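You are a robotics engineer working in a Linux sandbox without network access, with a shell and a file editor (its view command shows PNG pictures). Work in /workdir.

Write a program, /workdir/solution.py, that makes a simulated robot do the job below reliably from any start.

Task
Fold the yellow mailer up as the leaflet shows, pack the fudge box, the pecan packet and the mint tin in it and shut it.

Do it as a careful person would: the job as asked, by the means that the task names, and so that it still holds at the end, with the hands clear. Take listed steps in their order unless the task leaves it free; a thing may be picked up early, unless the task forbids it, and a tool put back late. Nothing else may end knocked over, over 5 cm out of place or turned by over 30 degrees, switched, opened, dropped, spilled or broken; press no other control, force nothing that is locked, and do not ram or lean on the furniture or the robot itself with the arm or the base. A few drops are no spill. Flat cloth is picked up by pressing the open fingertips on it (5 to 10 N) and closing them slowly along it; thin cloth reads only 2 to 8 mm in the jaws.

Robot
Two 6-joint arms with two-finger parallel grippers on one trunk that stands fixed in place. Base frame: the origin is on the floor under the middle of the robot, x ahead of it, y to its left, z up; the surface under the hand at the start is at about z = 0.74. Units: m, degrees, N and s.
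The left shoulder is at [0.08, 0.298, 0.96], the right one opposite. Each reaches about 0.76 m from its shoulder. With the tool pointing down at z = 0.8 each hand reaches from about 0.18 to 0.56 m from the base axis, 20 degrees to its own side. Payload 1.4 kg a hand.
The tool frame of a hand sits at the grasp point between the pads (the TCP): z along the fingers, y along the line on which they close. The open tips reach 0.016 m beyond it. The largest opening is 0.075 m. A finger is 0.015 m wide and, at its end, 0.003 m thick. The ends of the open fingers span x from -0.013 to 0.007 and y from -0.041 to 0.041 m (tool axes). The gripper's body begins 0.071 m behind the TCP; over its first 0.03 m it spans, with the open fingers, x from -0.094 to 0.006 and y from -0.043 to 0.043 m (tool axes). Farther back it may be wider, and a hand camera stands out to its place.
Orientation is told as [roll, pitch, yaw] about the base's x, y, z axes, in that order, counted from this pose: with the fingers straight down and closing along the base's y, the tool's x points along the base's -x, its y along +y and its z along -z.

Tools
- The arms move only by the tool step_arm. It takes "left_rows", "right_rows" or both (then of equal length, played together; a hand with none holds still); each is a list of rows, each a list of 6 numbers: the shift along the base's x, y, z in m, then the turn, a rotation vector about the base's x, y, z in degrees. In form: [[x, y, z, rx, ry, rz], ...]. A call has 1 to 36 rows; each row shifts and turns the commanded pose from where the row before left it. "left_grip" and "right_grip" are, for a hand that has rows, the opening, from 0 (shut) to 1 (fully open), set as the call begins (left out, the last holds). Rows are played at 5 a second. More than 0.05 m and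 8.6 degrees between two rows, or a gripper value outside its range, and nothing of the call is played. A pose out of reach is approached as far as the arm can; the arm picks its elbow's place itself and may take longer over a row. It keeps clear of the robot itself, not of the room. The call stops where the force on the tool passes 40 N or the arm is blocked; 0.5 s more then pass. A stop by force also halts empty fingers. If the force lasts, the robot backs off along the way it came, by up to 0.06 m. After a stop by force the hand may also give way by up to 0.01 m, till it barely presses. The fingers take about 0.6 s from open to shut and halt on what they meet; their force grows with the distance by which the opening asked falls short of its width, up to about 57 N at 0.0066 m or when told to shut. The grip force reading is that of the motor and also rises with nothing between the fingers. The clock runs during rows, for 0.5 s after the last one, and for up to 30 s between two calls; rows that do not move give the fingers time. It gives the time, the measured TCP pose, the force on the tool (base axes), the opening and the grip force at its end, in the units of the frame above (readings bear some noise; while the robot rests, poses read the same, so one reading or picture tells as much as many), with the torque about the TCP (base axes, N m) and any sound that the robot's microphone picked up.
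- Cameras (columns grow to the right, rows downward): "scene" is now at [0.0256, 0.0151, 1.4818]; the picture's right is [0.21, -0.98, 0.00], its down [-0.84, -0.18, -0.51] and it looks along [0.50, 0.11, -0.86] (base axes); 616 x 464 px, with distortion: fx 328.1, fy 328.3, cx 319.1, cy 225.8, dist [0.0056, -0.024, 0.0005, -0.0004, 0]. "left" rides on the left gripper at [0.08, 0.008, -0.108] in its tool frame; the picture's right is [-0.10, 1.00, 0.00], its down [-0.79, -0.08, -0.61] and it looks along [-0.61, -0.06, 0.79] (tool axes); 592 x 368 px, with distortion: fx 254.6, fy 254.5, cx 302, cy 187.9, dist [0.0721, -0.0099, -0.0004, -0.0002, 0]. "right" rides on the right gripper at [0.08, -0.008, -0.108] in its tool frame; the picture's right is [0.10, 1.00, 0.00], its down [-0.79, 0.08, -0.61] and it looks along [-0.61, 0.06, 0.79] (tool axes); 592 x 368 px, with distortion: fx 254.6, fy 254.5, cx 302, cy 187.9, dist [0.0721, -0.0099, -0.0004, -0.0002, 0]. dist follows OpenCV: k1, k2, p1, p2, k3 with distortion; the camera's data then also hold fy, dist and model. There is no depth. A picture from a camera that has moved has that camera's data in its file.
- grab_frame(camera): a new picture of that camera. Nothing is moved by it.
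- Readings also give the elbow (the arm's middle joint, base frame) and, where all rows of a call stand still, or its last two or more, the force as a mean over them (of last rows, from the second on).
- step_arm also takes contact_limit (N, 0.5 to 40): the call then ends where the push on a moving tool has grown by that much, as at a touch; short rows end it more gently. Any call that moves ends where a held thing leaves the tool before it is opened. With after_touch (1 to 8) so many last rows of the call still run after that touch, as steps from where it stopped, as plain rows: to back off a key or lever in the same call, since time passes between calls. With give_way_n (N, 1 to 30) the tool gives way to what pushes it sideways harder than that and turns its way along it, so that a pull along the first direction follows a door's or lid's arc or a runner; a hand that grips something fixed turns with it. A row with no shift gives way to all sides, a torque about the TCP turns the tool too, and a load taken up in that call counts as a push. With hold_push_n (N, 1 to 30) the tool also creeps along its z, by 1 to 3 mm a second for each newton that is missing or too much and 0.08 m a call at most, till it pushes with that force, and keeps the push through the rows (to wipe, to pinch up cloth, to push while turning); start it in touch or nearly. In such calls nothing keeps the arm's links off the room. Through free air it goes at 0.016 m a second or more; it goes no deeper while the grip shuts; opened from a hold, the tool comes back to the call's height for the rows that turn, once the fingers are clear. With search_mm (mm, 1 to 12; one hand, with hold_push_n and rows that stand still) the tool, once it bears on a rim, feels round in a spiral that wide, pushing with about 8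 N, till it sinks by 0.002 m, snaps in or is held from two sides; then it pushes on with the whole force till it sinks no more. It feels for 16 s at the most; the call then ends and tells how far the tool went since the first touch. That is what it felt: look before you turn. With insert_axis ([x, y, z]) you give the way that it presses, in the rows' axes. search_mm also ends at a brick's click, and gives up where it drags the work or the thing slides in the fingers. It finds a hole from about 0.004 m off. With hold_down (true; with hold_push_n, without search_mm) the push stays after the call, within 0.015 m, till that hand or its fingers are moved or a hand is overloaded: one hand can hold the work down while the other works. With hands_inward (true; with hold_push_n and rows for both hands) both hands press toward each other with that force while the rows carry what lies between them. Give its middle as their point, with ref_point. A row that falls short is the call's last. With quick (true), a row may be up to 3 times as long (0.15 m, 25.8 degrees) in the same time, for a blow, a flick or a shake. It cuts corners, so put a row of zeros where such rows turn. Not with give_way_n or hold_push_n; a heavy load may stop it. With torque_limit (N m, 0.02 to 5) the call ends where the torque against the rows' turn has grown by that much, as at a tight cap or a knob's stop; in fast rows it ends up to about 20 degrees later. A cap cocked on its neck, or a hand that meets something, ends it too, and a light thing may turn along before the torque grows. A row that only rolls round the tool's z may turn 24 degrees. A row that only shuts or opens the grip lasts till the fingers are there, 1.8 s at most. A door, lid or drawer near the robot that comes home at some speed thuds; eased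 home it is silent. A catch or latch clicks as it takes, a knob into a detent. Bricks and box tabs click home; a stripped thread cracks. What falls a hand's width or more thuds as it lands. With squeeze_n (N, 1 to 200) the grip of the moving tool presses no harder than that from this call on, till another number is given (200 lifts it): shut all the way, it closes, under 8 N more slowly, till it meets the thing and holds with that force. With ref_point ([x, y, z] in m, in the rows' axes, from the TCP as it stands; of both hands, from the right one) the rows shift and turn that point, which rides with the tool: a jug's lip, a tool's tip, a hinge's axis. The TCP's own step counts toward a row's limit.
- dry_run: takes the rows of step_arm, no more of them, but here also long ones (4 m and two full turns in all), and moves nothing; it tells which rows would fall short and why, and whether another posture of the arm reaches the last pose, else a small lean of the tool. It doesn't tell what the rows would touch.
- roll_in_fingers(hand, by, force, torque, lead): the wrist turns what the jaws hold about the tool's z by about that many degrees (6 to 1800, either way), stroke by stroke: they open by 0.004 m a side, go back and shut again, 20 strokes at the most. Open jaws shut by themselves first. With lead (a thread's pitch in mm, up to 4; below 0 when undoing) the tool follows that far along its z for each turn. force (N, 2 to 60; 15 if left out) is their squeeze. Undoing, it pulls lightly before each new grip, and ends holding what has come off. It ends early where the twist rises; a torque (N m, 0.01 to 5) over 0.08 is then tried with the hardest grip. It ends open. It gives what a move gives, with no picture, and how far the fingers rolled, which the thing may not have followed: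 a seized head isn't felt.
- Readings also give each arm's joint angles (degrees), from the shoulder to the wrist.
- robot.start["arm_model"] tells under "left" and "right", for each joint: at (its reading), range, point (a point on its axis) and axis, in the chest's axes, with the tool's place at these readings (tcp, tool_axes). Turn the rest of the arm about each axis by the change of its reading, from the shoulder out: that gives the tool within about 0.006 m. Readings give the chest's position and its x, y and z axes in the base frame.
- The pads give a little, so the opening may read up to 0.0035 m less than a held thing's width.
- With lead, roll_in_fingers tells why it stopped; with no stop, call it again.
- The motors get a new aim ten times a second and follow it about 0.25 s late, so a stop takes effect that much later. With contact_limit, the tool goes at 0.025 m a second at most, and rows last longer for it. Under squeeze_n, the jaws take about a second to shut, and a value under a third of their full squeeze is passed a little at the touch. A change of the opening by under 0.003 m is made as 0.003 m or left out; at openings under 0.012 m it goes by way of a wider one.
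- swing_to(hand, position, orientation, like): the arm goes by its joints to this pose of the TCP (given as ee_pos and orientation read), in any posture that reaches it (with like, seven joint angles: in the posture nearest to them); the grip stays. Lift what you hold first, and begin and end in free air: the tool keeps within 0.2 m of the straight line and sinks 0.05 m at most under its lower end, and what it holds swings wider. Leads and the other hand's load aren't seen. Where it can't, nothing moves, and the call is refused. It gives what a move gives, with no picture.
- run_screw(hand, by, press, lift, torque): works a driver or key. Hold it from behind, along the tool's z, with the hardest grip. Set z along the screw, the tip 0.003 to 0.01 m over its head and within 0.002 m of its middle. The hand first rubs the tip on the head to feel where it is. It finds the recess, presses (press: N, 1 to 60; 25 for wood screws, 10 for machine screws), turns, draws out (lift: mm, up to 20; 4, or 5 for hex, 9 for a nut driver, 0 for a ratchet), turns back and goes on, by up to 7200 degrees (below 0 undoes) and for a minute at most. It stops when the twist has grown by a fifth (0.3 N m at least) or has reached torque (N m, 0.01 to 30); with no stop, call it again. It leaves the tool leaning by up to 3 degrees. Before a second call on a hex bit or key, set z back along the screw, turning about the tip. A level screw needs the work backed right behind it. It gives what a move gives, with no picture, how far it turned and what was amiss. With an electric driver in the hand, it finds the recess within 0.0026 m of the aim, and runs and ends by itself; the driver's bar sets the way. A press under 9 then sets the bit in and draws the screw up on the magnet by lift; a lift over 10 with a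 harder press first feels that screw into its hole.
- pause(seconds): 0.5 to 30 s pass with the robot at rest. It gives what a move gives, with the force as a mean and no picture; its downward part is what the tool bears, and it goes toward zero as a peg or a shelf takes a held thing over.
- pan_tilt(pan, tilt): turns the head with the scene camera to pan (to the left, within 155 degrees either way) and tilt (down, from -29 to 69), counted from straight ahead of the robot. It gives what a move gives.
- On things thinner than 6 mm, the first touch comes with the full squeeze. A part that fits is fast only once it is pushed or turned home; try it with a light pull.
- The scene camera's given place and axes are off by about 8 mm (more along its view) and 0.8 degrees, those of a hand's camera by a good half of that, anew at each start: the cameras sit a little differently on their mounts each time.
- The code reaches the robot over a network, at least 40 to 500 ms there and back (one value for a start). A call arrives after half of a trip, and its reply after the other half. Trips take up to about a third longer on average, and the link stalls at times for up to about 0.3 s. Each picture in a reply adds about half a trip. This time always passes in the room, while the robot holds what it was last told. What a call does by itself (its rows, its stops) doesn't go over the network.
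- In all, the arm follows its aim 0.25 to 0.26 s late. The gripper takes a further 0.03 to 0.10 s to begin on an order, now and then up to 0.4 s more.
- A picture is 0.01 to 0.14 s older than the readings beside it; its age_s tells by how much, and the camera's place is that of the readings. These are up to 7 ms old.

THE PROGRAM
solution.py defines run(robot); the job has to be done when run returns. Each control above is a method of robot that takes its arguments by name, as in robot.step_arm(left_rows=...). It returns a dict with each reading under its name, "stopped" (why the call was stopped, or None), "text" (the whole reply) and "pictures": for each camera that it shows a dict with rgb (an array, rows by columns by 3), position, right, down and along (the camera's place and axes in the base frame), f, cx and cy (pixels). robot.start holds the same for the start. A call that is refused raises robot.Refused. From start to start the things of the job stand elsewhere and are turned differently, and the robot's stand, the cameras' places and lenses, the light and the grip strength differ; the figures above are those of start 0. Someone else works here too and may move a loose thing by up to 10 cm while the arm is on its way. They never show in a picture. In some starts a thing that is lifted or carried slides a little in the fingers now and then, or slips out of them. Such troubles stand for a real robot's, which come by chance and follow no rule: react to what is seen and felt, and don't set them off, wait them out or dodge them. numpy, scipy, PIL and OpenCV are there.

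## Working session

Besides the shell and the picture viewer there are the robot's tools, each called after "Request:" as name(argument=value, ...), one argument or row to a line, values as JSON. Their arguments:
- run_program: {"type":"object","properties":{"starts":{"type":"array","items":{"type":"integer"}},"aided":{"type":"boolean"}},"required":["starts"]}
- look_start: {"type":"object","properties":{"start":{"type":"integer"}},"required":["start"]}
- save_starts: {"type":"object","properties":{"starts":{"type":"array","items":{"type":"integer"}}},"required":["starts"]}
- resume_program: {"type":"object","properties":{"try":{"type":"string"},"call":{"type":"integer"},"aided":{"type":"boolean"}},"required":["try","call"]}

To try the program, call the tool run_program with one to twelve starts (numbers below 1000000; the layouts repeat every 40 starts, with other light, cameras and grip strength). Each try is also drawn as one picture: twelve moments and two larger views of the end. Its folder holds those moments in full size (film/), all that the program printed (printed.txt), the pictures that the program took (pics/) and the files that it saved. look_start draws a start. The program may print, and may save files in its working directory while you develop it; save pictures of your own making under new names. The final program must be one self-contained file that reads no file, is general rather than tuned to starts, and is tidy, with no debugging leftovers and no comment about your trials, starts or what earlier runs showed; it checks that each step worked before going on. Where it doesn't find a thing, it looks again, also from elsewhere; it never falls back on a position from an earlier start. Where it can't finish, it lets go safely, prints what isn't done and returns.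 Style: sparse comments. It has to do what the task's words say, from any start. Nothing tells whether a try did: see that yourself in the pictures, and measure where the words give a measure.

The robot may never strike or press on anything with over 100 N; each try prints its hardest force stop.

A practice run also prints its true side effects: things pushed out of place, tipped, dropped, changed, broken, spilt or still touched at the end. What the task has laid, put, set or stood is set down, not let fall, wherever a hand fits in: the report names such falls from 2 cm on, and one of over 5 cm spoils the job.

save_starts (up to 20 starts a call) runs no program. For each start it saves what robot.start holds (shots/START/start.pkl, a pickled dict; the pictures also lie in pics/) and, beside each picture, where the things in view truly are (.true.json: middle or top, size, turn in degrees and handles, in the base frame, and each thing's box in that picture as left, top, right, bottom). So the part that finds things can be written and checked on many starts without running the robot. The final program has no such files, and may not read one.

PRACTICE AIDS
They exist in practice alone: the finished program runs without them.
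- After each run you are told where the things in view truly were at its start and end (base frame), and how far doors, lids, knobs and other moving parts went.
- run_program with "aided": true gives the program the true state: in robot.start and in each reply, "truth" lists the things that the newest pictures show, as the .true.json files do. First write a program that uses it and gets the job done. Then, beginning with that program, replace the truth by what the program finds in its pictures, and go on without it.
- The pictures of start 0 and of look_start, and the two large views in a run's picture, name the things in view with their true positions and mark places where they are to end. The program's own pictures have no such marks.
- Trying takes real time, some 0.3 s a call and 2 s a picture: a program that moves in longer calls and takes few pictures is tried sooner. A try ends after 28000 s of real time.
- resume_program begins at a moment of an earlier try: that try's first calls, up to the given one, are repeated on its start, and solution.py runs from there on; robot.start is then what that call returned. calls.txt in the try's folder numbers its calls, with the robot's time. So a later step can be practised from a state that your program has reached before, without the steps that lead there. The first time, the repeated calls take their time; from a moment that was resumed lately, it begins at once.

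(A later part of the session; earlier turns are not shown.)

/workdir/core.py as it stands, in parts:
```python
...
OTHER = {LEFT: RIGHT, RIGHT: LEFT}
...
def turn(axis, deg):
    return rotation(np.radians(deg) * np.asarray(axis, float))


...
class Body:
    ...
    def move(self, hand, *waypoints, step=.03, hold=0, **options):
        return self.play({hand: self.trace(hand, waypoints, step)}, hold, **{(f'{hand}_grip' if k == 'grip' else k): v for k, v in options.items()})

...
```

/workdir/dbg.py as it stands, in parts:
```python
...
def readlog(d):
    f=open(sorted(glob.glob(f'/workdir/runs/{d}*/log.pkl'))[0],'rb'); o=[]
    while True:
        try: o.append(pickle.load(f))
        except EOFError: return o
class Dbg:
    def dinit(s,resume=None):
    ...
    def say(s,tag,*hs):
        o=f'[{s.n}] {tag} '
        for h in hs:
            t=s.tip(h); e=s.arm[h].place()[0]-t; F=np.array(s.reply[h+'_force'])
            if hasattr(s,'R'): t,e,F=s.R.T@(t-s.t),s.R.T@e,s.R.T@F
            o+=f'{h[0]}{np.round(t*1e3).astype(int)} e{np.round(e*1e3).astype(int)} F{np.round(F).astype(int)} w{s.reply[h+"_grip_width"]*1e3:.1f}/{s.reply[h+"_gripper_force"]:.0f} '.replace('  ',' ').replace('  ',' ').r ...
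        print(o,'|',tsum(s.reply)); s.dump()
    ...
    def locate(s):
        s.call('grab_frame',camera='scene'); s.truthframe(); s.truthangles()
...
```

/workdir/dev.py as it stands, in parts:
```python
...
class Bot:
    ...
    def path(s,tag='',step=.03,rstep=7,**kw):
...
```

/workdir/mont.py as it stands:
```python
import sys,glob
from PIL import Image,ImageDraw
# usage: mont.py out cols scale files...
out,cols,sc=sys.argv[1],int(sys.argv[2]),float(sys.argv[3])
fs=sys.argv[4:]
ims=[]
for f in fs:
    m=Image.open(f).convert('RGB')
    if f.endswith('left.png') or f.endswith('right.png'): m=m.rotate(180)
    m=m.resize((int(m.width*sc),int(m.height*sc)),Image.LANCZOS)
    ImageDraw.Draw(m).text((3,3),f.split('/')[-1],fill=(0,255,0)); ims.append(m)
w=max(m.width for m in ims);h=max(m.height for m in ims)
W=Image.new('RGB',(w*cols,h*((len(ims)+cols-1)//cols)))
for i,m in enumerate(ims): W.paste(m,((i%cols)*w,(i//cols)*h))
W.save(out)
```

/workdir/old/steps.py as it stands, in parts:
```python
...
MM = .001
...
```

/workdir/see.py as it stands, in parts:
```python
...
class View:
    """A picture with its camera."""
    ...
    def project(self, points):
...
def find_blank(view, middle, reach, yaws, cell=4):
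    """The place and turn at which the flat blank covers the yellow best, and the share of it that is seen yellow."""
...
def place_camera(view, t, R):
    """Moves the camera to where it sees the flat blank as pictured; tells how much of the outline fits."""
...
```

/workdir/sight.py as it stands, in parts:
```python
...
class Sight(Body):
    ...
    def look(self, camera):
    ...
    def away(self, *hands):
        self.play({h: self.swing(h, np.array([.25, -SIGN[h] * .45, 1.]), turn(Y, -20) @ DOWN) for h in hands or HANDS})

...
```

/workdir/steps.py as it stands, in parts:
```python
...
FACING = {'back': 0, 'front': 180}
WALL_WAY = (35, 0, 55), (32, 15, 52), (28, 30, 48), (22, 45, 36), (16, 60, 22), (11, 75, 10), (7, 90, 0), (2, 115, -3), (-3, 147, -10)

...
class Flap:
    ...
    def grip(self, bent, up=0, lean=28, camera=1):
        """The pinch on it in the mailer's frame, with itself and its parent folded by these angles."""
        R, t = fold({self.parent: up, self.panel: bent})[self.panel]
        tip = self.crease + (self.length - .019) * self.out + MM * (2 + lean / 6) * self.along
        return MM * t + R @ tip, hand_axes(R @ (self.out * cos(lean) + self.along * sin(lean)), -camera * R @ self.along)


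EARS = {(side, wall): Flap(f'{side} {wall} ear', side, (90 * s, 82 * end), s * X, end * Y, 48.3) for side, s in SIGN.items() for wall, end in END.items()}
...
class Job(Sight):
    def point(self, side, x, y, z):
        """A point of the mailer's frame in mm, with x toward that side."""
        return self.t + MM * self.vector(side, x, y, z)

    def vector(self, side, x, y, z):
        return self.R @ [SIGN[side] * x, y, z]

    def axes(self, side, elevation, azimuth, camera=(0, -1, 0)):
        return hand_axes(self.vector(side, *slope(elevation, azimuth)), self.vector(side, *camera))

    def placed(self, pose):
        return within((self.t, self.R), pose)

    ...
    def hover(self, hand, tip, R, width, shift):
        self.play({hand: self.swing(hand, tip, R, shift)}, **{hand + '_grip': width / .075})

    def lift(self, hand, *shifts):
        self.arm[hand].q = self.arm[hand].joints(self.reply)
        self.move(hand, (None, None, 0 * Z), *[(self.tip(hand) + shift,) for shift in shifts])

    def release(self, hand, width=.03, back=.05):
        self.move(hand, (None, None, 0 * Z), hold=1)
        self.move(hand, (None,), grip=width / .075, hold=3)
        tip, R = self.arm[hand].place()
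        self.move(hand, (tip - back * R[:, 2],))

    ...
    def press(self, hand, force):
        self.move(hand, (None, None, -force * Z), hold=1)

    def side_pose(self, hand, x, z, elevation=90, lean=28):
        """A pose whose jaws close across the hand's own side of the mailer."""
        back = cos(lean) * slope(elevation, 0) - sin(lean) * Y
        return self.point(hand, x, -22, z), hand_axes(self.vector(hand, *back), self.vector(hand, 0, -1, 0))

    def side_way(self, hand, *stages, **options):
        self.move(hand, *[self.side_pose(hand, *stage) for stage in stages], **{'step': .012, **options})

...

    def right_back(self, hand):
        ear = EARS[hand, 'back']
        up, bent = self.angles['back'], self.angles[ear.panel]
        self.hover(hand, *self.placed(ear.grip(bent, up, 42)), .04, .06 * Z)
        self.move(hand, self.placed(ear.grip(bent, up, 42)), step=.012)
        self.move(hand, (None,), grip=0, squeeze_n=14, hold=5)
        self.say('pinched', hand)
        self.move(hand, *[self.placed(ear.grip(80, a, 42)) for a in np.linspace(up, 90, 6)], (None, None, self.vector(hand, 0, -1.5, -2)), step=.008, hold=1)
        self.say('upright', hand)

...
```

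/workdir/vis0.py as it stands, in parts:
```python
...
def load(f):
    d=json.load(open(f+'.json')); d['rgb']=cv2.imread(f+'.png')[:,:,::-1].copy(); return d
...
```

Request:
resume_program(
  try="057_start0",
  call=193,
  aided=true,
)

```text
start 0: the program crashed; ended at 437 s after 4 calls; force stops 0; side effects: care box right front ear is still touched; care box right side is still touched; care box right roll is still touched; care box right inner is still touched; care box left side is still touched; care box left inner is still touched; picture: runs/058_start0/film.png
truly, at the start (base frame, m): yellow mailer middle [0.4, 0.108, 0.741], turned -89.0 degrees; fudge box middle [0.301, 0.407, 0.749], turned -158.0 degrees; yellow mailer inside top [0.404, 0.108, 0.743], turned -89.0 degrees; pecan packet middle [0.553, 0.327, 0.748], turned -106.0 degrees; mint tin middle [0.438, -0.321, 0.748], turned 178.0 degrees; yellow mailer right front ear middle [0.317, -0.007, 0.741], turned to -0.0 degrees (shut 90.0, open 0.0); yellow mailer left front ear middle [0.313, 0.22, 0.741], turned to -0.0 degrees (shut 90.0, open 0.0); yellow mailer right outer wall middle [0.402, -0.018, 0.741], turned to -0.0 degrees (shut 90.0, open 0.0); yellow mailer front wall middle [0.314, 0.106, 0.741], turned to 0.0 degrees (shut 90.0, open 0.0); yellow mailer right wall top middle [0.403, -0.054, 0.741], turned to 0.0 degrees (shut 90.0, open 0.0); yellow mailer left wall top middle [0.398, 0.27, 0.741], turned to 0.0 degrees (shut 90.0, open 0.0); yellow mailer right inner wall middle [0.403, -0.089, 0.741], turned to 0.0 degrees (shut 90.0, open 0.0); yellow mailer left inner wall middle [0.397, 0.305, 0.741], turned to 0.0 degrees (shut 90.0, open 0.0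); yellow mailer left outer wall middle [0.398, 0.234, 0.741], turned to -0.0 degrees (shut 90.0, open 0.0); yellow mailer left back ear middle [0.483, 0.223, 0.741], turned to 0.0 degrees (shut 90.0, open 0.0); yellow mailer right back ear middle [0.487, -0.004, 0.741], turned to 0.0 degrees (shut 90.0, open 0.0)
truly, at the end (base frame, m): yellow mailer middle [0.396, -0.003, 0.741], turned -91.0 degrees; yellow mailer inside top [0.4, -0.003, 0.743], turned -91.0 degrees; yellow mailer left front ear middle [0.365, 0.088, 0.774], turned to 89.4 degrees (shut 90.0, open 0.0); yellow mailer left inner wall middle [0.397, 0.078, 0.777], turned to 89.3 degrees (shut 90.0, open 0.0); yellow mailer left outer wall middle [0.397, 0.091, 0.774], turned to 89.1 degrees (shut 90.0, open 0.0); yellow mailer right wall top middle [0.395, -0.095, 0.81], turned to 0.4 degrees (shut 90.0, open 0.0); yellow mailer right front ear middle [0.363, -0.092, 0.774], turned to 89.8 degrees (shut 90.0, open 0.0); yellow mailer right outer wall middle [0.395, -0.096, 0.774], turned to 90.4 degrees (shut 90.0, open 0.0); yellow mailer left wall top middle [0.397, 0.088, 0.807], turned to 79.6 degrees (shut 90.0, open 0.0); yellow mailer right inner wall middle [0.395, -0.094, 0.845], turned to 1.2 degrees (shut 90.0, open 0.0); yellow mailer left back ear middle [0.428, 0.087, 0.774], turned to 89.4 degrees (shut 90.0, open 0.0); yellow mailer right back ear middle [0.427, -0.093, 0.774], turned to 90.8 degrees (shut 90.0, open 0.0); yellow mailer front wall middle [0.34, -0.002, 0.774], turned to 86.3 degrees (shut 90.0, open 0.0); yellow mailer right lid wing middle [0.454, -0.109, 0.859], turned to 0.9 degrees (shut 90.0, open 0.0); yellow mailer back wall middle [0.452, -0.003, 0.774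], turned to 87.6 degrees (shut 90.0, open 0.0); yellow mailer left lid wing middle [0.456, 0.103, 0.859], turned to 0.9 degrees (shut 90.0, open 0.0)
truly, parts that move: yellow mailer right front ear turns from 90 (shut) to 0 (open) degrees: -0 at the start, -0 to 89.8 on the way, 89.8 at the end; yellow mailer left front ear turns from 90 (shut) to 0 (open) degrees: -0 at the start, -0 to 90.1 on the way, 89.4 at the end; yellow mailer right outer wall turns from 90 (shut) to 0 (open) degrees: -0 at the start, -0 to 90.4 on the way, 90.4 at the end; yellow mailer front wall turns from 90 (shut) to 0 (open) degrees: 0 at the start, 0 to 86.4 on the way, 86.3 at the end; yellow mailer right wall top turns from 90 (shut) to 0 (open) degrees: 0 at the start, 0 to 1 on the way, 0.4 at the end; yellow mailer left wall top turns from 90 (shut) to 0 (open) degrees: 0 at the start, -1.2 to 98.9 on the way, 79.6 at the end; yellow mailer right inner wall turns from 90 (shut) to 0 (open) degrees: 0 at the start, 0 to 1.4 on the way, 1.2 at the end; yellow mailer left inner wall turns from 90 (shut) to 0 (open) degrees: 0 at the start, 0 to 89.3 on the way, 89.3 at the end
[194] low l[-74 -19 20] e[-6 -3 -7] F[0 0 4] w44.5/1  | M[0.395, -0.003, 0.741] y-90 t0 F=86 B=88 lfe=90 rfe=90 lbe=90 rbe=90 lo=90 lt=99 li=50 ro=90 ri=1 
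[195] w36 l[-80 -16 19] e[-3 -6 -6] F[1 1 2] w34.7/1  | M[0.395, -0.003, 0.741] y-90 t0 F=86 B=88 lfe=90 rfe=90 lbe=90 rbe=90 lo=90 lt=99 li=59 ro=90 ri=1 
[196] w28 l[-82 -16 19] e[-6 -6 -6] F[0 1 3] w28.9/7  | M[0.396, -0.003, 0.741] y-90 t0 F=86 B=88 lfe=90 rfe=90 lbe=90 rbe=90 lo=90 lt=91 li=71 ro=90 ri=1 
  <197> stopped in row 2 (left hand): the held thing left the tool; the commanded pose is now the measured one
Traceback (most recent call last):
  File "solution.py", line 11, in run
    b.side_way(k, at(width,13,6), grip=width / 75, step=.003, hold=1); b.say(f'w{width}', k)
    ~~~~~~~~~~^^^^^^^^^^^^^^^^^^^^^^^^^^^^^^^^^^^^^^^^^^^^^^^^^^^^^^^
  File "/workdir/steps.py", line 317, in side_way
    self.move(hand, *[self.side_pose(hand, *stage) for stage in stages], **{'step': .012, **options})
    ~~~~~~~~~^^^^^^^^^^^^^^^^^^^^^^^^^^^^^^^^^^^^^^^^^^^^^^^^^^^^^^^^^^^^^^^^^^^^^^^^^^^^^^^^^^^^^^^^
  File "/workdir/core.py", line 197, in move
    return self.play({hand: self.trace(hand, waypoints, step)}, hold, **{(f'{hand}_grip' if k == 'grip' else k): v for k, v in options.items()})
           ~~~~~~~~~^^^^^^^^^^^^^^^^^^^^^^^^^^^^^^^^^^^^^^^^^^^^^^^^^^^^^^^^^^^^^^^^^^^^^^^^^^^^^^^^^^^^^^^^^^^^^^^^^^^^^^^^^^^^^^^^^^^^^^^^^^^^
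  File "/workdir/core.py", line 237, in play
    raise Trouble(self.reply['stopped'] or 'a move fell short')
core.Trouble: stopped in row 2 (left hand): the held thing left the tool; the commanded pose is now the measured one
```

```bash
cd /workdir; cat > solution.py <<E
import sys; sys.path.insert(0,'/workdir')
from dbg import *
from steps import *
class B(Dbg,Job):
    pass
def run(robot):
    b=B(robot); b.dinit(('058',194)); k='left'; h='right'
    def at(width,z,tilt): return 94.75-width/2+(67-z)*np.tan(np.radians(tilt))+1, z, 90+tilt
    b.side_way(k, at(26,12,6), grip=32 / 75, step=.003, hold=1); b.say('w', k)
    for f in (12,20,30,45):
        b.move(k, (None,),grip=0,squeeze_n=f,hold=6); b.say(f's{f}',k)
        if 'click' in b.reply['text']: break
    b.locate(); b.look(k)
    b.move(k,(None,),grip=.4,hold=4); b.say('opened',k)
    b.move(k,b.side_pose(k,90,120)); b.locate(); b.say('up',k); b.look(k)
E
python3 fake.py | tail -1
```

```text
ok t 11.900000000000002
```

Request:
resume_program(
  try="058_start0",
  call=194,
  aided=true,
)

```text
start 0: the program ran to its end; ended at 447 s after 11 calls; force stops 0; side effects: care box right front ear is still touched; care box right side is still touched; care box right roll is still touched; care box right inner is still touched; picture: runs/059_start0/film.png
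truly, at the start (base frame, m): yellow mailer middle [0.4, 0.108, 0.741], turned -89.0 degrees; fudge box middle [0.301, 0.407, 0.749], turned -158.0 degrees; yellow mailer inside top [0.404, 0.108, 0.743], turned -89.0 degrees; pecan packet middle [0.553, 0.327, 0.748], turned -106.0 degrees; mint tin middle [0.438, -0.321, 0.748], turned 178.0 degrees; yellow mailer right front ear middle [0.317, -0.007, 0.741], turned to -0.0 degrees (shut 90.0, open 0.0); yellow mailer left front ear middle [0.313, 0.22, 0.741], turned to -0.0 degrees (shut 90.0, open 0.0); yellow mailer right outer wall middle [0.402, -0.018, 0.741], turned to -0.0 degrees (shut 90.0, open 0.0); yellow mailer front wall middle [0.314, 0.106, 0.741], turned to 0.0 degrees (shut 90.0, open 0.0); yellow mailer right wall top middle [0.403, -0.054, 0.741], turned to 0.0 degrees (shut 90.0, open 0.0); yellow mailer left wall top middle [0.398, 0.27, 0.741], turned to 0.0 degrees (shut 90.0, open 0.0); yellow mailer right inner wall middle [0.403, -0.089, 0.741], turned to 0.0 degrees (shut 90.0, open 0.0); yellow mailer left inner wall middle [0.397, 0.305, 0.741], turned to 0.0 degrees (shut 90.0, open 0.0); yellow mailer left outer wall middle [0.398, 0.234, 0.741], turned to -0.0 degrees (shut 90.0, open 0.0); yellow mailer left back ear middle [0.483, 0.223, 0.741], turned to 0.0 degrees (shut 90.0, open 0.0); yellow mailer right back ear middle [0.487, -0.004, 0.741], turned to 0.0 degrees (shut 90.0, open 0.0)
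truly, at the end (base frame, m): yellow mailer middle [0.396, -0.001, 0.741], turned -91.0 degrees; fudge box middle [0.301, 0.407, 0.749], turned -158.0 degrees; yellow mailer inside top [0.4, -0.001, 0.743], turned -91.0 degrees; pecan packet middle [0.553, 0.327, 0.748], turned -106.0 degrees; yellow mailer right wall top middle [0.396, -0.094, 0.81], turned to 0.0 degrees (shut 90.0, open 0.0); yellow mailer right front ear middle [0.363, -0.091, 0.774], turned to 89.8 degrees (shut 90.0, open 0.0); yellow mailer right outer wall middle [0.396, -0.094, 0.774], turned to 90.4 degrees (shut 90.0, open 0.0); yellow mailer right inner wall middle [0.396, -0.093, 0.845], turned to 1.3 degrees (shut 90.0, open 0.0); yellow mailer right back ear middle [0.427, -0.091, 0.774], turned to 90.6 degrees (shut 90.0, open 0.0); yellow mailer left inner wall middle [0.397, 0.1, 0.806], turned to 62.9 degrees (shut 90.0, open 0.0); yellow mailer left lid wing middle [0.456, 0.104, 0.859], turned to 0.9 degrees (shut 90.0, open 0.0); yellow mailer left wall top middle [0.398, 0.132, 0.796], turned to 53.1 degrees (shut 90.0, open 0.0); yellow mailer left front ear middle [0.365, 0.092, 0.774], turned to 83.5 degrees (shut 90.0, open 0.0); yellow mailer front wall middle [0.34, -0.001, 0.774], turned to 86.3 degrees (shut 90.0, open 0.0); yellow mailer right lid wing middle [0.454, -0.108, 0.859], turned to 0.9 degrees (shut 90.0, open 0.0); yellow mailer left outer wall middle [0.398, 0.112, 0.767], turned to 51.1 degrees (shut 90.0, open 0.0)
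truly, parts that move: yellow mailer right front ear turns from 90 (shut) to 0 (open) degrees: -0 at the start, -0 to 89.8 on the way, 89.8 at the end; yellow mailer left front ear turns from 90 (shut) to 0 (open) degrees: -0 at the start, -0 to 90 on the way, 83.5 at the end; yellow mailer right outer wall turns from 90 (shut) to 0 (open) degrees: -0 at the start, -0 to 90.4 on the way, 90.4 at the end; yellow mailer front wall turns from 90 (shut) to 0 (open) degrees: 0 at the start, 0 to 86.4 on the way, 86.3 at the end; yellow mailer right wall top turns from 90 (shut) to 0 (open) degrees: 0 at the start, 0 to 1.2 on the way, 0 at the end; yellow mailer left wall top turns from 90 (shut) to 0 (open) degrees: 0 at the start, 0 to 98.9 on the way, 53.1 at the end; yellow mailer right inner wall turns from 90 (shut) to 0 (open) degrees: 0 at the start, 0 to 1.3 on the way, 1.3 at the end; yellow mailer left inner wall turns from 90 (shut) to 0 (open) degrees: 0 at the start, 0 to 111.1 on the way, 62.9 at the end
[195] w l[-82 -16 19] e[-7 -6 -7] F[1 0 3] w30.8/4  | M[0.395, -0.003, 0.741] y-90 t0 F=86 B=88 lfe=90 rfe=90 rbe=90 lo=90 lt=96 li=64 ro=90 ri=1 
[196] s12 l[-83 -16 19] e[-5 -6 -7] F[-1 -1 3] w25.7/9  | M[0.396, -0.003, 0.741] y-90 t0 F=86 B=88 lfe=90 rfe=90 rbe=90 lo=90 lt=85 li=79 ro=90 ri=1 
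[197] s20 l[-90 -17 20] e[1 -5 -8] F[-5 0 5] w10.5/20  | M[0.396, -0.003, 0.741] y-91 t0 F=86 B=88 lfe=90 rfe=90 rbe=91 lo=90 lt=70 li=110 ro=90 ri=1 
[198] s30 l[-90 -16 20] e[1 -6 -8] F[-5 -3 4] w10.5/26  | M[0.396, -0.003, 0.742] y-91 t0 F=86 B=88 lfe=90 rfe=90 rbe=91 lo=90 lt=70 li=110 ro=90 ri=1 
[199] s45 l[-89 -16 21] e[1 -6 -9] F[-8 -1 6] w9.4/57  | M[0.396, -0.003, 0.742] y-91 t1 F=86 B=88 lfe=90 rfe=90 rbe=91 lo=90 lt=69 li=111 ro=90 rt=1 ri=1 
[202] opened l[-85 -20 21] e[-3 -4 -9] F[0 1 1] w30.0/0  | M[0.396, -0.003, 0.741] y-91 t0 F=86 B=88 lfe=89 rfe=90 rbe=91 lo=89 lt=70 li=96 ro=90 ri=1 
[204] up l[-85 -18 125] e[-3 -4 -5] F[2 1 -1] w30.0/0  | M[0.396, -0.001, 0.741] y-91 t0 F=86 B=88 lfe=84 rfe=90 rbe=91 lo=51 lt=53 li=63 ro=90 ri=1
```

```bash
cd /workdir; ls runs/023*/ runs/023*/pics | head -60; ls runs/059*/pics; python3 mont.py tmp/m.png 2 1.5 runs/059_start0/pics/*left.png
```

```text
runs/023_start0/:
calls.txt
film
film.png
log.pkl
p002_scene.pkl
p004_left.pkl
p006_left.pkl
p008_left.pkl
p010_left.pkl
p012_left.pkl
p015_right.pkl
p017_right.pkl
p019_right.pkl
p021_right.pkl
p023_right.pkl
p025_scene.pkl
pics
printed.txt
solution.py

runs/023_start0/pics:
000_left.json
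000_left.png
000_right.json
000_right.png
000_scene.json
000_scene.png
002_scene.json
002_scene.png
004_left.json
004_left.png
007_left.json
007_left.png
010_left.json
010_left.png
013_left.json
013_left.png
015_left.json
015_left.png
019_right.json
019_right.png
022_right.json
022_right.png
025_right.json
025_right.png
028_right.json
028_right.png
031_right.json
031_right.png
033_scene.json
033_scene.png
248_scene.json
248_scene.png
249_left.json
249_left.png
252_scene.json
252_scene.png
253_left.json
253_left.png
```

View /workdir/tmp/m.png

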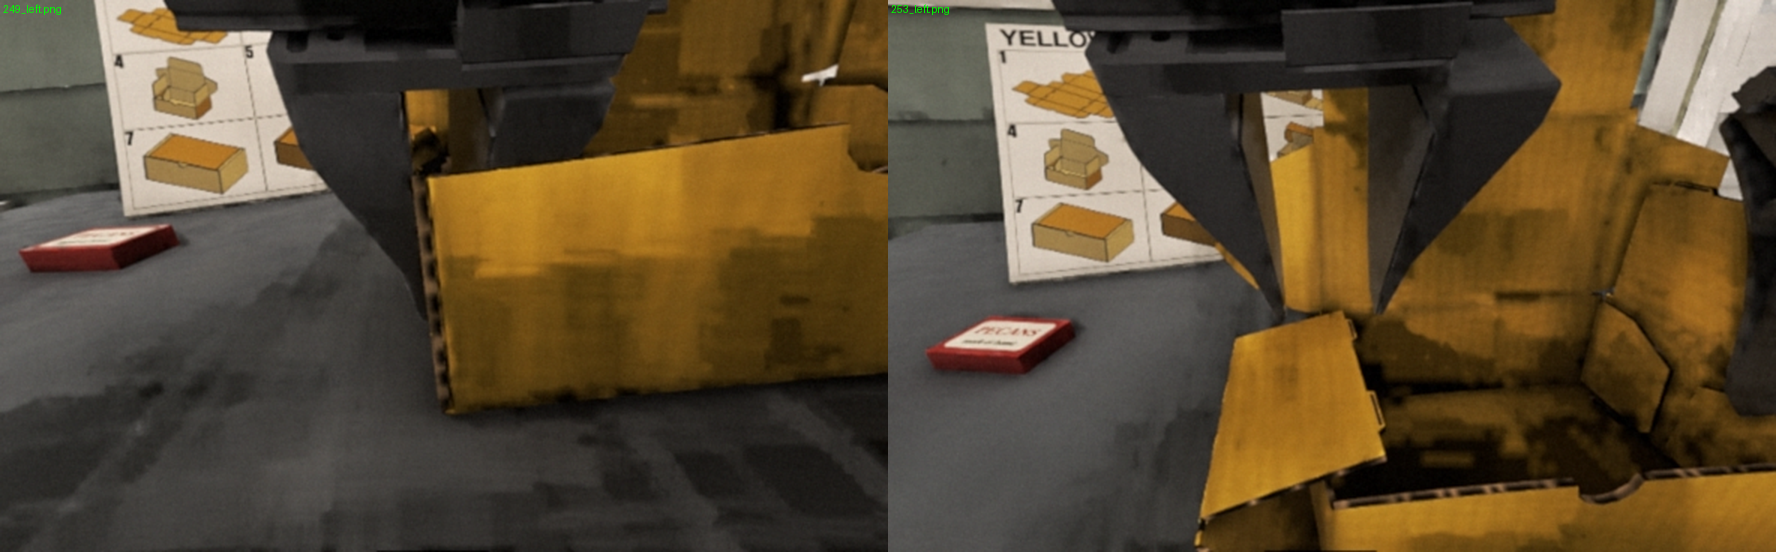

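```bash
cd /workdir; cat > tmp/rect.py <<'E'
import sys; sys.path.insert(0,'/workdir')
from dbg import *
from steps import *
L=readlog('023'); d=[e for e in L if e['n']<=25][-1]['d']
t,R=d['t'],d['R']
out=[]
for f in ('p004_left','p006_left','p015_right','p017_right'):
    v=View(pickle.load(open(f'runs/023_start0/{f}.pkl','rb')))
    tt,yaw,_=find_blank(v,t,48,np.arange(-100,-80,1)); RR=turn(Z,yaw); print(place_camera(v,tt,RR))
    row=[]
    for x0,x1 in ((-240,-205),(-105,-70),(70,105),(205,240)):
        x,y=np.meshgrid(np.arange(x0,x1,.2),np.arange(60,-60,-.2))
        P=tt+MM*np.stack([x,y,np.full(x.shape,2.7)],-1)@RR.T
        px=v.project(P).astype(np.float32)
        im=cv2.remap(v.rgb,px[...,0],px[...,1],cv2.INTER_CUBIC)
        for xx in range(x0,x1,5): cv2.line(im,(int((xx-x0)/.2),0),(int((xx-x0)/.2),12 if xx%10 else 25),(0,255,255))
        row.append(im); row.append(np.zeros((600,10,3),np.uint8))
    out.append(np.hstack(row))
im=np.vstack([np.hstack(out[:2]),np.hstack(out[2:])])
cv2.imwrite('tmp/m.png',im[...,::-1])
E
python3 tmp/rect.py
```

```text
227
230
242
231
```

View /workdir/tmp/m.png

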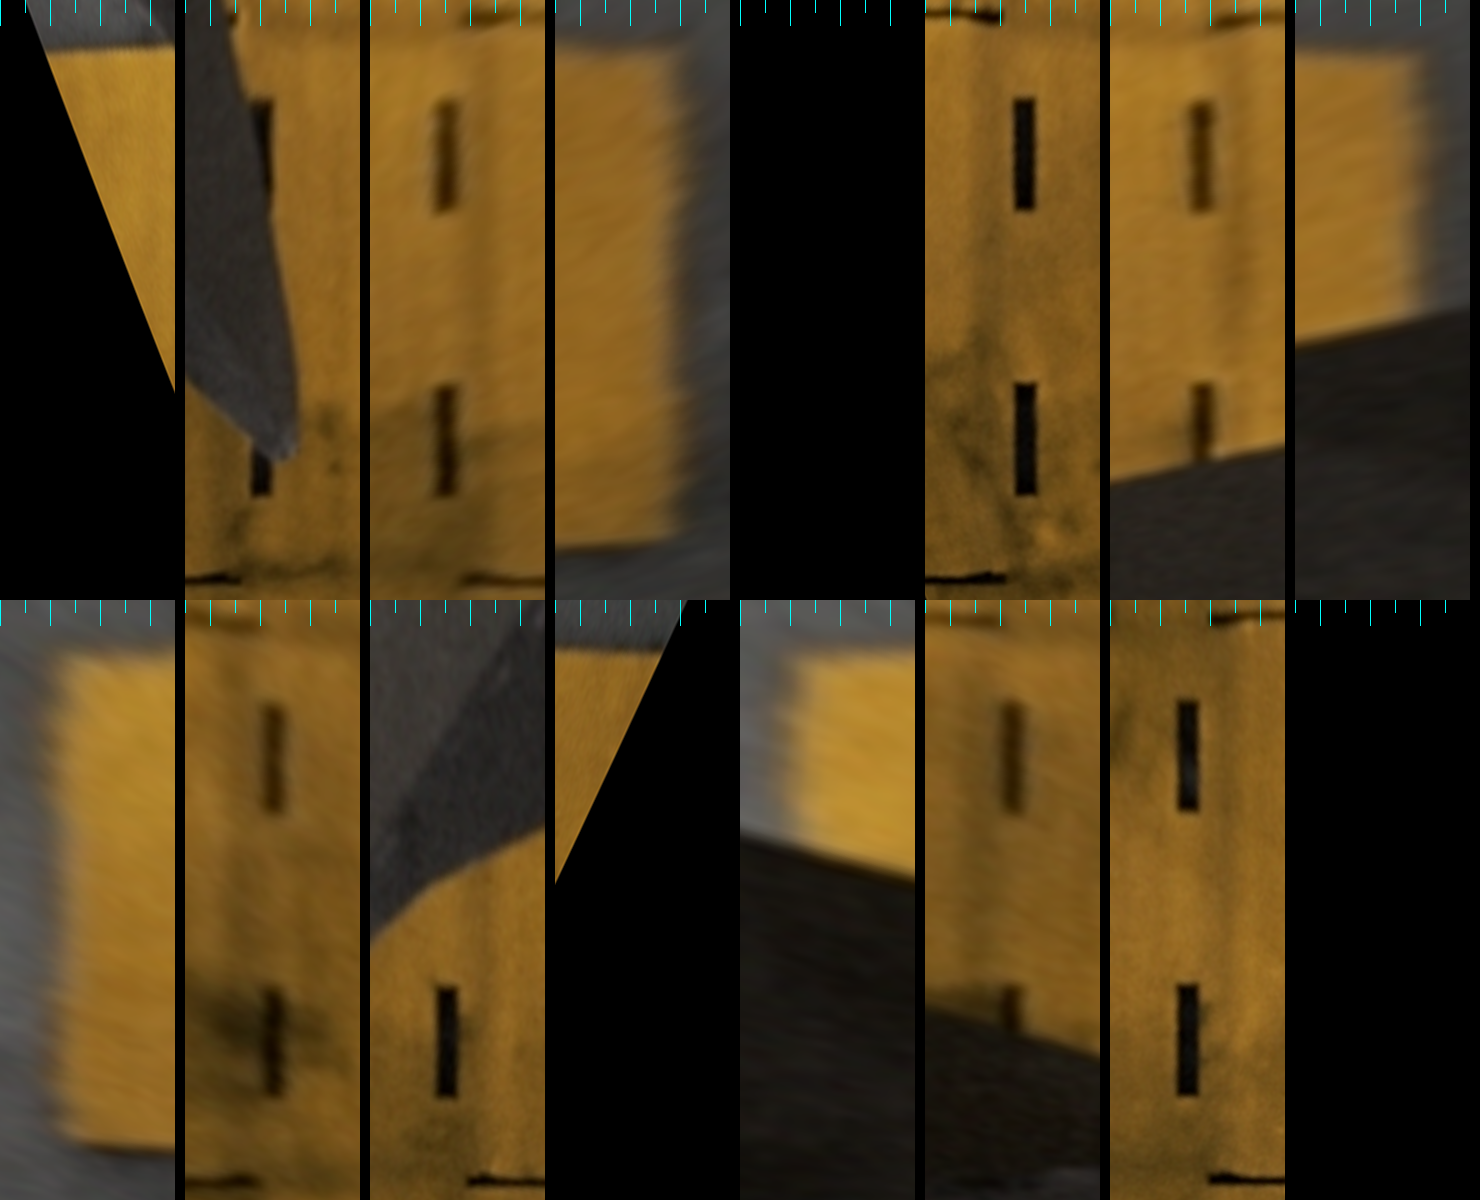

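```bash
cd /workdir; cat > solution.py <<E
import sys; sys.path.insert(0,'/workdir')
from dbg import *
from steps import *
class B(Dbg,Job):
    pass
def run(robot):
    b=B(robot); b.dinit(('059',197)); k='left'; h='right'
    for f in (10,6,4,2.5,1.5):
        b.move(k, (None,),grip=0,squeeze_n=f,hold=6); b.say(f's{f}',k)
        if 'click' in b.reply['text']: break
    for w in (13,16,19):
        if 'click' in b.reply['text']: break
        b.move(k, (None,),grip=w/75,squeeze_n=200,hold=4); b.say(f'w{w}',k)
    b.move(k,(None,),grip=.4,hold=4); b.say('opened',k)
    b.move(k,b.side_pose(k,90,120)); b.locate(); b.say('up',k); b.look(k)
E
python3 fake.py | tail -1
```

```text
ok t 16.8
```

Request:
resume_program(
  try="059_start0",
  call=197,
  aided=true,
)

```text
start 0: the program ran to its end; ended at 458 s after 12 calls; force stops 0; side effects: care box right front ear is still touched; care box right side is still touched; care box right roll is still touched; care box right inner is still touched; picture: runs/060_start0/film.png
truly, at the start (base frame, m): yellow mailer middle [0.4, 0.108, 0.741], turned -89.0 degrees; fudge box middle [0.301, 0.407, 0.749], turned -158.0 degrees; yellow mailer inside top [0.404, 0.108, 0.743], turned -89.0 degrees; pecan packet middle [0.553, 0.327, 0.748], turned -106.0 degrees; mint tin middle [0.438, -0.321, 0.748], turned 178.0 degrees; yellow mailer right front ear middle [0.317, -0.007, 0.741], turned to -0.0 degrees (shut 90.0, open 0.0); yellow mailer left front ear middle [0.313, 0.22, 0.741], turned to -0.0 degrees (shut 90.0, open 0.0); yellow mailer right outer wall middle [0.402, -0.018, 0.741], turned to -0.0 degrees (shut 90.0, open 0.0); yellow mailer front wall middle [0.314, 0.106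, 0.741], turned to 0.0 degrees (shut 90.0, open 0.0); yellow mailer right wall top middle [0.403, -0.054, 0.741], turned to 0.0 degrees (shut 90.0, open 0.0); yellow mailer left wall top middle [0.398, 0.27, 0.741], turned to 0.0 degrees (shut 90.0, open 0.0); yellow mailer right inner wall middle [0.403, -0.089, 0.741], turned to 0.0 degrees (shut 90.0, open 0.0); yellow mailer left inner wall middle [0.397, 0.305, 0.741], turned to 0.0 degrees (shut 90.0, open 0.0); yellow mailer left outer wall middle [0.398, 0.234, 0.741], turned to -0.0 degrees (shut 90.0, open 0.0); yellow mailer left back ear middle [0.483, 0.223, 0.741], turned to 0.0 degrees (shut 90.0, open 0.0); yellow mailer right back ear middle [0.487, -0.004, 0.741], turned to 0.0 degrees (shut 90.0, open 0.0)
truly, at the end (base frame, m): yellow mailer middle [0.396, -0.002, 0.741], turned -90.0 degrees; fudge box middle [0.301, 0.407, 0.749], turned -158.0 degrees; yellow mailer inside top [0.4, -0.002, 0.743], turned -90.0 degrees; pecan packet middle [0.553, 0.327, 0.748], turned -106.0 degrees; yellow mailer right wall top middle [0.395, -0.095, 0.81], turned to 0.3 degrees (shut 90.0, open 0.0); yellow mailer right front ear middle [0.363, -0.092, 0.774], turned to 89.8 degrees (shut 90.0, open 0.0); yellow mailer right outer wall middle [0.395, -0.095, 0.774], turned to 90.4 degrees (shut 90.0, open 0.0); yellow mailer right inner wall middle [0.395, -0.094, 0.845], turned to 1.3 degrees (shut 90.0, open 0.0); yellow mailer right back ear middle [0.427, -0.092, 0.774], turned to 90.7 degrees (shut 90.0, open 0.0); yellow mailer left wall top middle [0.397, 0.088, 0.807], turned to 75.6 degrees (shut 90.0, open 0.0); yellow mailer left front ear middle [0.365, 0.088, 0.774], turned to 89.5 degrees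 (shut 90.0, open 0.0); yellow mailer left lid wing middle [0.456, 0.104, 0.859], turned to 0.9 degrees (shut 90.0, open 0.0); yellow mailer left inner wall middle [0.397, 0.084, 0.776], turned to 103.5 degrees (shut 90.0, open 0.0); yellow mailer front wall middle [0.34, -0.002, 0.774], turned to 86.3 degrees (shut 90.0, open 0.0); yellow mailer left outer wall middle [0.397, 0.091, 0.774], turned to 89.7 degrees (shut 90.0, open 0.0); yellow mailer right lid wing middle [0.455, -0.108, 0.859], turned to 0.9 degrees (shut 90.0, open 0.0)
truly, parts that move: yellow mailer right front ear turns from 90 (shut) to 0 (open) degrees: -0 at the start, -0 to 89.8 on the way, 89.8 at the end; yellow mailer left front ear turns from 90 (shut) to 0 (open) degrees: -0 at the start, -0 to 90 on the way, 89.5 at the end; yellow mailer right outer wall turns from 90 (shut) to 0 (open) degrees: -0 at the start, -0 to 90.4 on the way, 90.4 at the end; yellow mailer front wall turns from 90 (shut) to 0 (open) degrees: 0 at the start, 0 to 86.3 on the way, 86.3 at the end; yellow mailer right wall top turns from 90 (shut) to 0 (open) degrees: 0 at the start, 0 to 0.6 on the way, 0.3 at the end; yellow mailer left wall top turns from 90 (shut) to 0 (open) degrees: 0 at the start, 0 to 98.9 on the way, 75.6 at the end; yellow mailer right inner wall turns from 90 (shut) to 0 (open) degrees: 0 at the start, 0 to 1.3 on the way, 1.3 at the end; yellow mailer left inner wall turns from 90 (shut) to 0 (open) degrees: 0 at the start, 0 to 109.9 on the way, 103.5 at the end
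[198] s10 l[-90 -17 19] e[1 -5 -7] F[-3 0 2] w10.9/12  | M[0.396, -0.003, 0.741] y-91 t0 F=86 B=88 lfe=90 rfe=90 rbe=91 lo=90 lt=70 li=110 ro=90 ri=1 
[199] s6 l[-90 -17 19] e[1 -6 -7] F[-2 0 2] w10.9/7  | M[0.396, -0.003, 0.741] y-90 t0 F=86 B=88 lfe=90 rfe=90 rbe=91 lo=90 lt=71 li=109 ro=90 ri=1 
[200] s4 l[-90 -17 19] e[1 -6 -7] F[-2 0 1] w10.9/7  | M[0.396, -0.002, 0.741] y-90 t0 F=86 B=88 lfe=90 rfe=90 rbe=91 lo=90 lt=71 li=109 ro=90 ri=1 
[201] s2.5 l[-90 -17 19] e[1 -6 -7] F[-3 0 2] w11.3/6  | M[0.396, -0.002, 0.741] y-90 t0 F=86 B=88 lfe=90 rfe=90 rbe=91 lo=90 lt=71 li=109 ro=90 ri=1 
[202] s1.5 l[-90 -17 19] e[1 -6 -7] F[-2 0 2] w11.3/6  | M[0.396, -0.002, 0.741] y-90 t0 F=86 B=88 lfe=90 rfe=90 rbe=91 lo=90 lt=71 li=109 ro=90 ri=1 
[203] w13 l[-90 -17 19] e[2 -5 -7] F[-3 0 1] w11.3/4  | M[0.396, -0.002, 0.741] y-91 t0 F=86 B=88 lfe=90 rfe=90 rbe=91 lo=90 lt=72 li=109 ro=90 ri=1 
[204] w16 l[-90 -17 19] e[1 -5 -7] F[0 1 0] w15.6/0  | M[0.396, -0.002, 0.741] y-90 t0 F=86 B=88 lfe=90 rfe=90 rbe=91 lo=90 lt=75 li=104 ro=90 ri=1 
[205] w19 l[-90 -17 19] e[1 -5 -7] F[-1 2 1] w18.3/0  | M[0.396, -0.002, 0.741] y-90 t0 F=86 B=88 lfe=90 rfe=90 rbe=91 lo=90 lt=75 li=104 ro=90 ri=1 
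[206] opened l[-90 -17 19] e[1 -5 -7] F[0 2 1] w30.4/0  | M[0.396, -0.002, 0.741] y-90 t0 F=86 B=87 lfe=90 rfe=90 rbe=91 lo=90 lt=75 li=104 ro=90 ri=1 
[208] up l[-86 -20 122] e[-3 -3 -2] F[0 0 0] w30.4/0  | M[0.396, -0.002, 0.741] y-90 t0 F=86 B=87 lfe=90 rfe=90 rbe=91 lo=90 lt=76 li=104 ro=90 ri=1
```

```bash
cd /workdir; cat > solution.py <<E
import sys; sys.path.insert(0,'/workdir')
from dbg import *
from steps import *
class B(Dbg,Job):
    pass
def run(robot):
    b=B(robot); b.dinit(('060',208)); k='left'; h='right'
    R=b.axes(k,90,0,(1,0,0))
    b.hover(k,b.point(k,88,-12,72),R,.02,.03*Z); b.say('over',k)
    b.move(k,(b.point(k,88,-12,70),),step=.01,hold=1); b.say('on',k)
    for f in (6,12,18,26):
        b.press(k,f); b.say(f'p{f}',k)
    b.look(k)
    b.press(k,0); b.say('0',k)
    b.move(k,(b.point(k,88,-12,120),)); b.locate(); b.say('up',k); b.look(k)
E
python3 fake.py | tail -1
```

```text
ok t 12.8
```

Request:
resume_program(
  try="060_start0",
  call=208,
  aided=true,
)

```text
start 0: the program ran to its end; ended at 472 s after 11 calls; force stops 0; side effects: care box right front ear is still touched; care box right side is still touched; care box right roll is still touched; care box right inner is still touched; picture: runs/061_start0/film.png
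truly, at the start (base frame, m): yellow mailer middle [0.4, 0.108, 0.741], turned -89.0 degrees; fudge box middle [0.301, 0.407, 0.749], turned -158.0 degrees; yellow mailer inside top [0.404, 0.108, 0.743], turned -89.0 degrees; pecan packet middle [0.553, 0.327, 0.748], turned -106.0 degrees; mint tin middle [0.438, -0.321, 0.748], turned 178.0 degrees; yellow mailer right front ear middle [0.317, -0.007, 0.741], turned to -0.0 degrees (shut 90.0, open 0.0); yellow mailer left front ear middle [0.313, 0.22, 0.741], turned to -0.0 degrees (shut 90.0, open 0.0); yellow mailer right outer wall middle [0.402, -0.018, 0.741], turned to -0.0 degrees (shut 90.0, open 0.0); yellow mailer front wall middle [0.314, 0.106, 0.741], turned to 0.0 degrees (shut 90.0, open 0.0); yellow mailer right wall top middle [0.403, -0.054, 0.741], turned to 0.0 degrees (shut 90.0, open 0.0); yellow mailer left wall top middle [0.398, 0.27, 0.741], turned to 0.0 degrees (shut 90.0, open 0.0); yellow mailer right inner wall middle [0.403, -0.089, 0.741], turned to 0.0 degrees (shut 90.0, open 0.0); yellow mailer left inner wall middle [0.397, 0.305, 0.741], turned to 0.0 degrees (shut 90.0, open 0.0); yellow mailer left outer wall middle [0.398, 0.234, 0.741], turned to -0.0 degrees (shut 90.0, open 0.0); yellow mailer left back ear middle [0.483, 0.223, 0.741], turned to 0.0 degrees (shut 90.0, open 0.0); yellow mailer right back ear middle [0.487, -0.004, 0.741], turned to 0.0 degrees (shut 90.0, open 0.0)
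truly, at the end (base frame, m): yellow mailer middle [0.396, -0.002, 0.741], turned -90.0 degrees; yellow mailer inside top [0.4, -0.002, 0.743], turned -90.0 degrees; yellow mailer right wall top middle [0.396, -0.094, 0.81], turned to 0.1 degrees (shut 90.0, open 0.0); yellow mailer right front ear middle [0.364, -0.091, 0.774], turned to 89.8 degrees (shut 90.0, open 0.0); yellow mailer right outer wall middle [0.396, -0.095, 0.774], turned to 90.4 degrees (shut 90.0, open 0.0); yellow mailer right inner wall middle [0.396, -0.093, 0.845], turned to 1.4 degrees (shut 90.0, open 0.0); yellow mailer left wall top middle [0.397, 0.089, 0.807], turned to 88.6 degrees (shut 90.0, open 0.0); yellow mailer left lid wing middle [0.458, 0.104, 0.859], turned to 0.9 degrees (shut 90.0, open 0.0); yellow mailer left inner wall middle [0.397, 0.085, 0.775], turned to 90.7 degrees (shut 90.0, open 0.0); yellow mailer left outer wall middle [0.397, 0.092, 0.774], turned to 89.5 degrees (shut 90.0, open 0.0); yellow mailer left front ear middle [0.365, 0.089, 0.774], turned to 89.4 degrees (shut 90.0, open 0.0); yellow mailer front wall middle [0.34, -0.001, 0.774], turned to 86.3 degrees (shut 90.0, open 0.0); yellow mailer right lid wing middle [0.456, -0.108, 0.859], turned to 0.9 degrees (shut 90.0, open 0.0); yellow mailer left back ear middle [0.429, 0.088, 0.774], turned to 89.4 degrees (shut 90.0, open 0.0); yellow mailer lid middle [0.457, -0.002, 0.859], turned to -1.5 degrees (shut 90.0, open 0.0); yellow mailer back wall middle [0.452, -0.002, 0.774], turned to 87.3 degrees (shut 90.0, open 0.0)
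truly, parts that move: yellow mailer right front ear turns from 90 (shut) to 0 (open) degrees: -0 at the start, -0 to 89.8 on the way, 89.8 at the end; yellow mailer left front ear turns from 90 (shut) to 0 (open) degrees: -0 at the start, -0 to 90 on the way, 89.4 at the end; yellow mailer right outer wall turns from 90 (shut) to 0 (open) degrees: -0 at the start, -0 to 90.4 on the way, 90.4 at the end; yellow mailer front wall turns from 90 (shut) to 0 (open) degrees: 0 at the start, 0 to 86.3 on the way, 86.3 at the end; yellow mailer right wall top turns from 90 (shut) to 0 (open) degrees: 0 at the start, 0 to 0.6 on the way, 0.1 at the end; yellow mailer left wall top turns from 90 (shut) to 0 (open) degrees: 0 at the start, 0 to 98.9 on the way, 88.6 at the end; yellow mailer right inner wall turns from 90 (shut) to 0 (open) degrees: 0 at the start, 0 to 1.4 on the way, 1.4 at the end; yellow mailer left inner wall turns from 90 (shut) to 0 (open) degrees: 0 at the start, 0 to 109.9 on the way, 90.7 at the end
[209] over l[-88 -13 102] e[0 1 0] F[-2 -2 0] w20.3/0  | M[0.396, -0.002, 0.741] y-90 t0 F=86 B=87 lfe=90 rfe=90 rbe=91 lo=90 lt=76 li=103 ro=90 ri=1 
[210] on l[-89 -15 73] e[1 3 -3] F[0 -1 3] w20.3/0  | M[0.396, -0.002, 0.741] y-90 t0 F=86 B=87 lfe=90 rfe=90 rbe=91 lo=90 lt=79 li=100 ro=90 ri=1 
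  <211> heard: click, click
[211] p6 l[-89 -16 72] e[1 4 -2] F[0 0 9] w20.3/0  | M[0.396, -0.002, 0.741] y-90 t0 F=86 B=87 lfe=90 rfe=90 rbe=91 lo=90 lt=81 li=99 ro=90 ri=1 
[212] p12 l[-88 -16 70] e[0 4 0] F[-1 -1 15] w20.3/0  | M[0.396, -0.002, 0.741] y-90 t0 F=86 B=87 lfe=90 rfe=90 rbe=91 lo=90 lt=88 li=92 ro=90 ri=1 
[213] p18 l[-88 -17 69] e[0 5 1] F[0 -1 21] w20.3/0  | M[0.396, -0.002, 0.741] y-90 t0 F=86 B=87 lfe=90 rfe=90 rbe=91 lo=90 lt=89 li=92 ro=90 ri=1 
[214] p26 l[-90 -19 66] e[2 7 4] F[-1 -1 27] w20.3/0  | M[0.396, -0.002, 0.741] y-90 t0 F=86 B=87 lfe=90 rfe=90 rbe=91 lo=90 lt=90 li=91 ro=90 ri=1 
[216] 0 l[-89 -15 71] e[1 3 -1] F[1 0 6] w20.3/0  | M[0.396, -0.002, 0.741] y-90 t0 F=86 B=87 lfe=89 rfe=90 lbe=90 lo=90 lt=90 li=91 ro=90 ri=1 L=-2 
[218] up l[-84 -9 121] e[-4 -3 -1] F[1 -1 -1] w20.3/0  | M[0.396, -0.002, 0.741] y-90 t0 F=86 B=87 lfe=89 rfe=90 lbe=89 lo=90 lt=89 li=91 ro=90 ri=1 L=-2
```

```bash
cd /workdir; python3 - <<'E'
s=open('steps.py').read()
i=s.index("    def right_back(self, hand):")
s=s[:i]+'''    def crease_side(self, hand):
        """Stands a side up and lets it spring back half way; from there it cannot lever the ears up."""
        self.hover(hand, *self.side_pose(hand, 240, 6, 42), 0, .06 * Z)
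        self.side_way(hand, (240, 6, 42), (216, 6, 42), step=.01)
        self.side_way(hand, (199, 24, 43), (180, 46, 46), *SIDE_WAY, step=.015, hold=3)
        self.say('stood', hand)
        self.side_way(hand, SIDE_WAY[1], (185, 75, 55), (205, 140, 60), step=.02)

    def right_back(self, hand):
        """Brings the back wall upright by its ear; the other side, pressed against its other ear, keeps it so."""
        ear = EARS[hand, 'back']
        up, bent = self.angles['back'], self.angles[ear.panel]
        self.hover(hand, *self.placed(ear.grip(bent, up, 42)), .03, .085 * Z)
        self.move(hand, self.placed(ear.grip(bent, up, 42)), step=.012)
        self.move(hand, (None,), grip=0, squeeze_n=14, hold=5)
        self.say('pinched', hand)
        self.move(hand, *[self.placed(ear.grip(88, a, 42)) for a in np.linspace(up, 90, 6)], (None, None, self.vector(hand, 0, -1.5, -2)), step=.008, hold=1)
        self.say('upright', hand)
        self.move(OTHER[hand], (None, None, self.vector(OTHER[hand], -4, 0, -11)), hold=2)
        self.release(hand, .025, .07)
        self.move(hand, self.side_pose(hand, 130, 150, 70))

    def roll(self, hand):
        """Stands a half raised side up and rolls its liner over the ears, down between the open jaws."""
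        self.side_way(hand, (215, 140, 50), (215, 60, 46), grip=0, step=.03)
        self.side_way(hand, *SIDE_WAY, step=.015)
        self.say('stood', hand)
        self.side_way(hand, (88, 92), grip=.044 / .075, squeeze_n=200, hold=1)
        self.side_way(hand, (82, 78), (80, 64), (80, 50, 92), step=.008)
        self.say('down', hand)
        self.side_way(hand, (77, 30, 95), (79, 13, 96), step=.006, hold=1)
        self.say('low', hand)

    def lock(self, hand):
        """Squeezes the liner's tabs past their slots, then eases off so that they drop in."""
        self.side_way(hand, (88, 12, 96), grip=.032 / .075, step=.003, hold=1)
        self.say('w', hand)
        self.move(hand, (None,), grip=0, squeeze_n=24, hold=6)
        self.say('squeezed', hand)
        self.move(hand, (None,), grip=0, squeeze_n=6, hold=3)
        self.say('light', hand)
        width = self.width(hand)
        for more in (.002, .005, .008):
            self.move(hand, (None,), grip=(width + more) / .075, squeeze_n=200, hold=2)
            self.say('eased', hand)
        self.move(hand, (None,), grip=.4, hold=2)
        self.side_way(hand, (88, 110), step=.03)

    def seat(self, hand):
        tip, R = self.point(hand, 88, -20, 70), self.axes(hand, 80, -90, (1, 0, 0))
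        self.hover(hand, tip, R, 0, .03 * Z)
        self.move(hand, (tip,), (None, None, -16 * Z), step=.01, hold=2)
        self.say('seated', hand)
        self.lift(hand, .04 * Z)

    def hold_side(self, hand):
        self.hover(hand, *self.side_pose(hand, 90, 48), .035, .06 * Z)
        self.side_way(hand, (90, 48))
        self.move(hand, (None,), grip=0, squeeze_n=20, hold=5)
        self.press(hand, 8)
        self.say('holds', hand)
'''
s=s.replace("WALL_WAY = ","SIDE_WAY = (160, 66, 50), (134, 80, 60), (108, 87, 72), (90, 92, 85)\nWALL_WAY = ",1)
open('steps.py','w').write(s)
E
cat > solution.py <<E
import sys; sys.path.insert(0,'/workdir')
from dbg import *
from steps import *
class B(Dbg,Job):
    pass
def run(robot):
    b=B(robot); b.dinit(('061',218)); k='left'; h='right'
    b.hold_side(k)
    b.release(h,.04,.03); b.move(h,b.side_pose(h,130,150,70)); b.locate(); b.say('off',h)
    b.roll(h); b.lock(h); b.locate(); b.say('locked',h)
    b.seat(h); b.release(k,.035,.06); b.away(); b.locate(); b.say('end')
E
python3 fake.py | tail -1
```

```text
ok t 47.6
```

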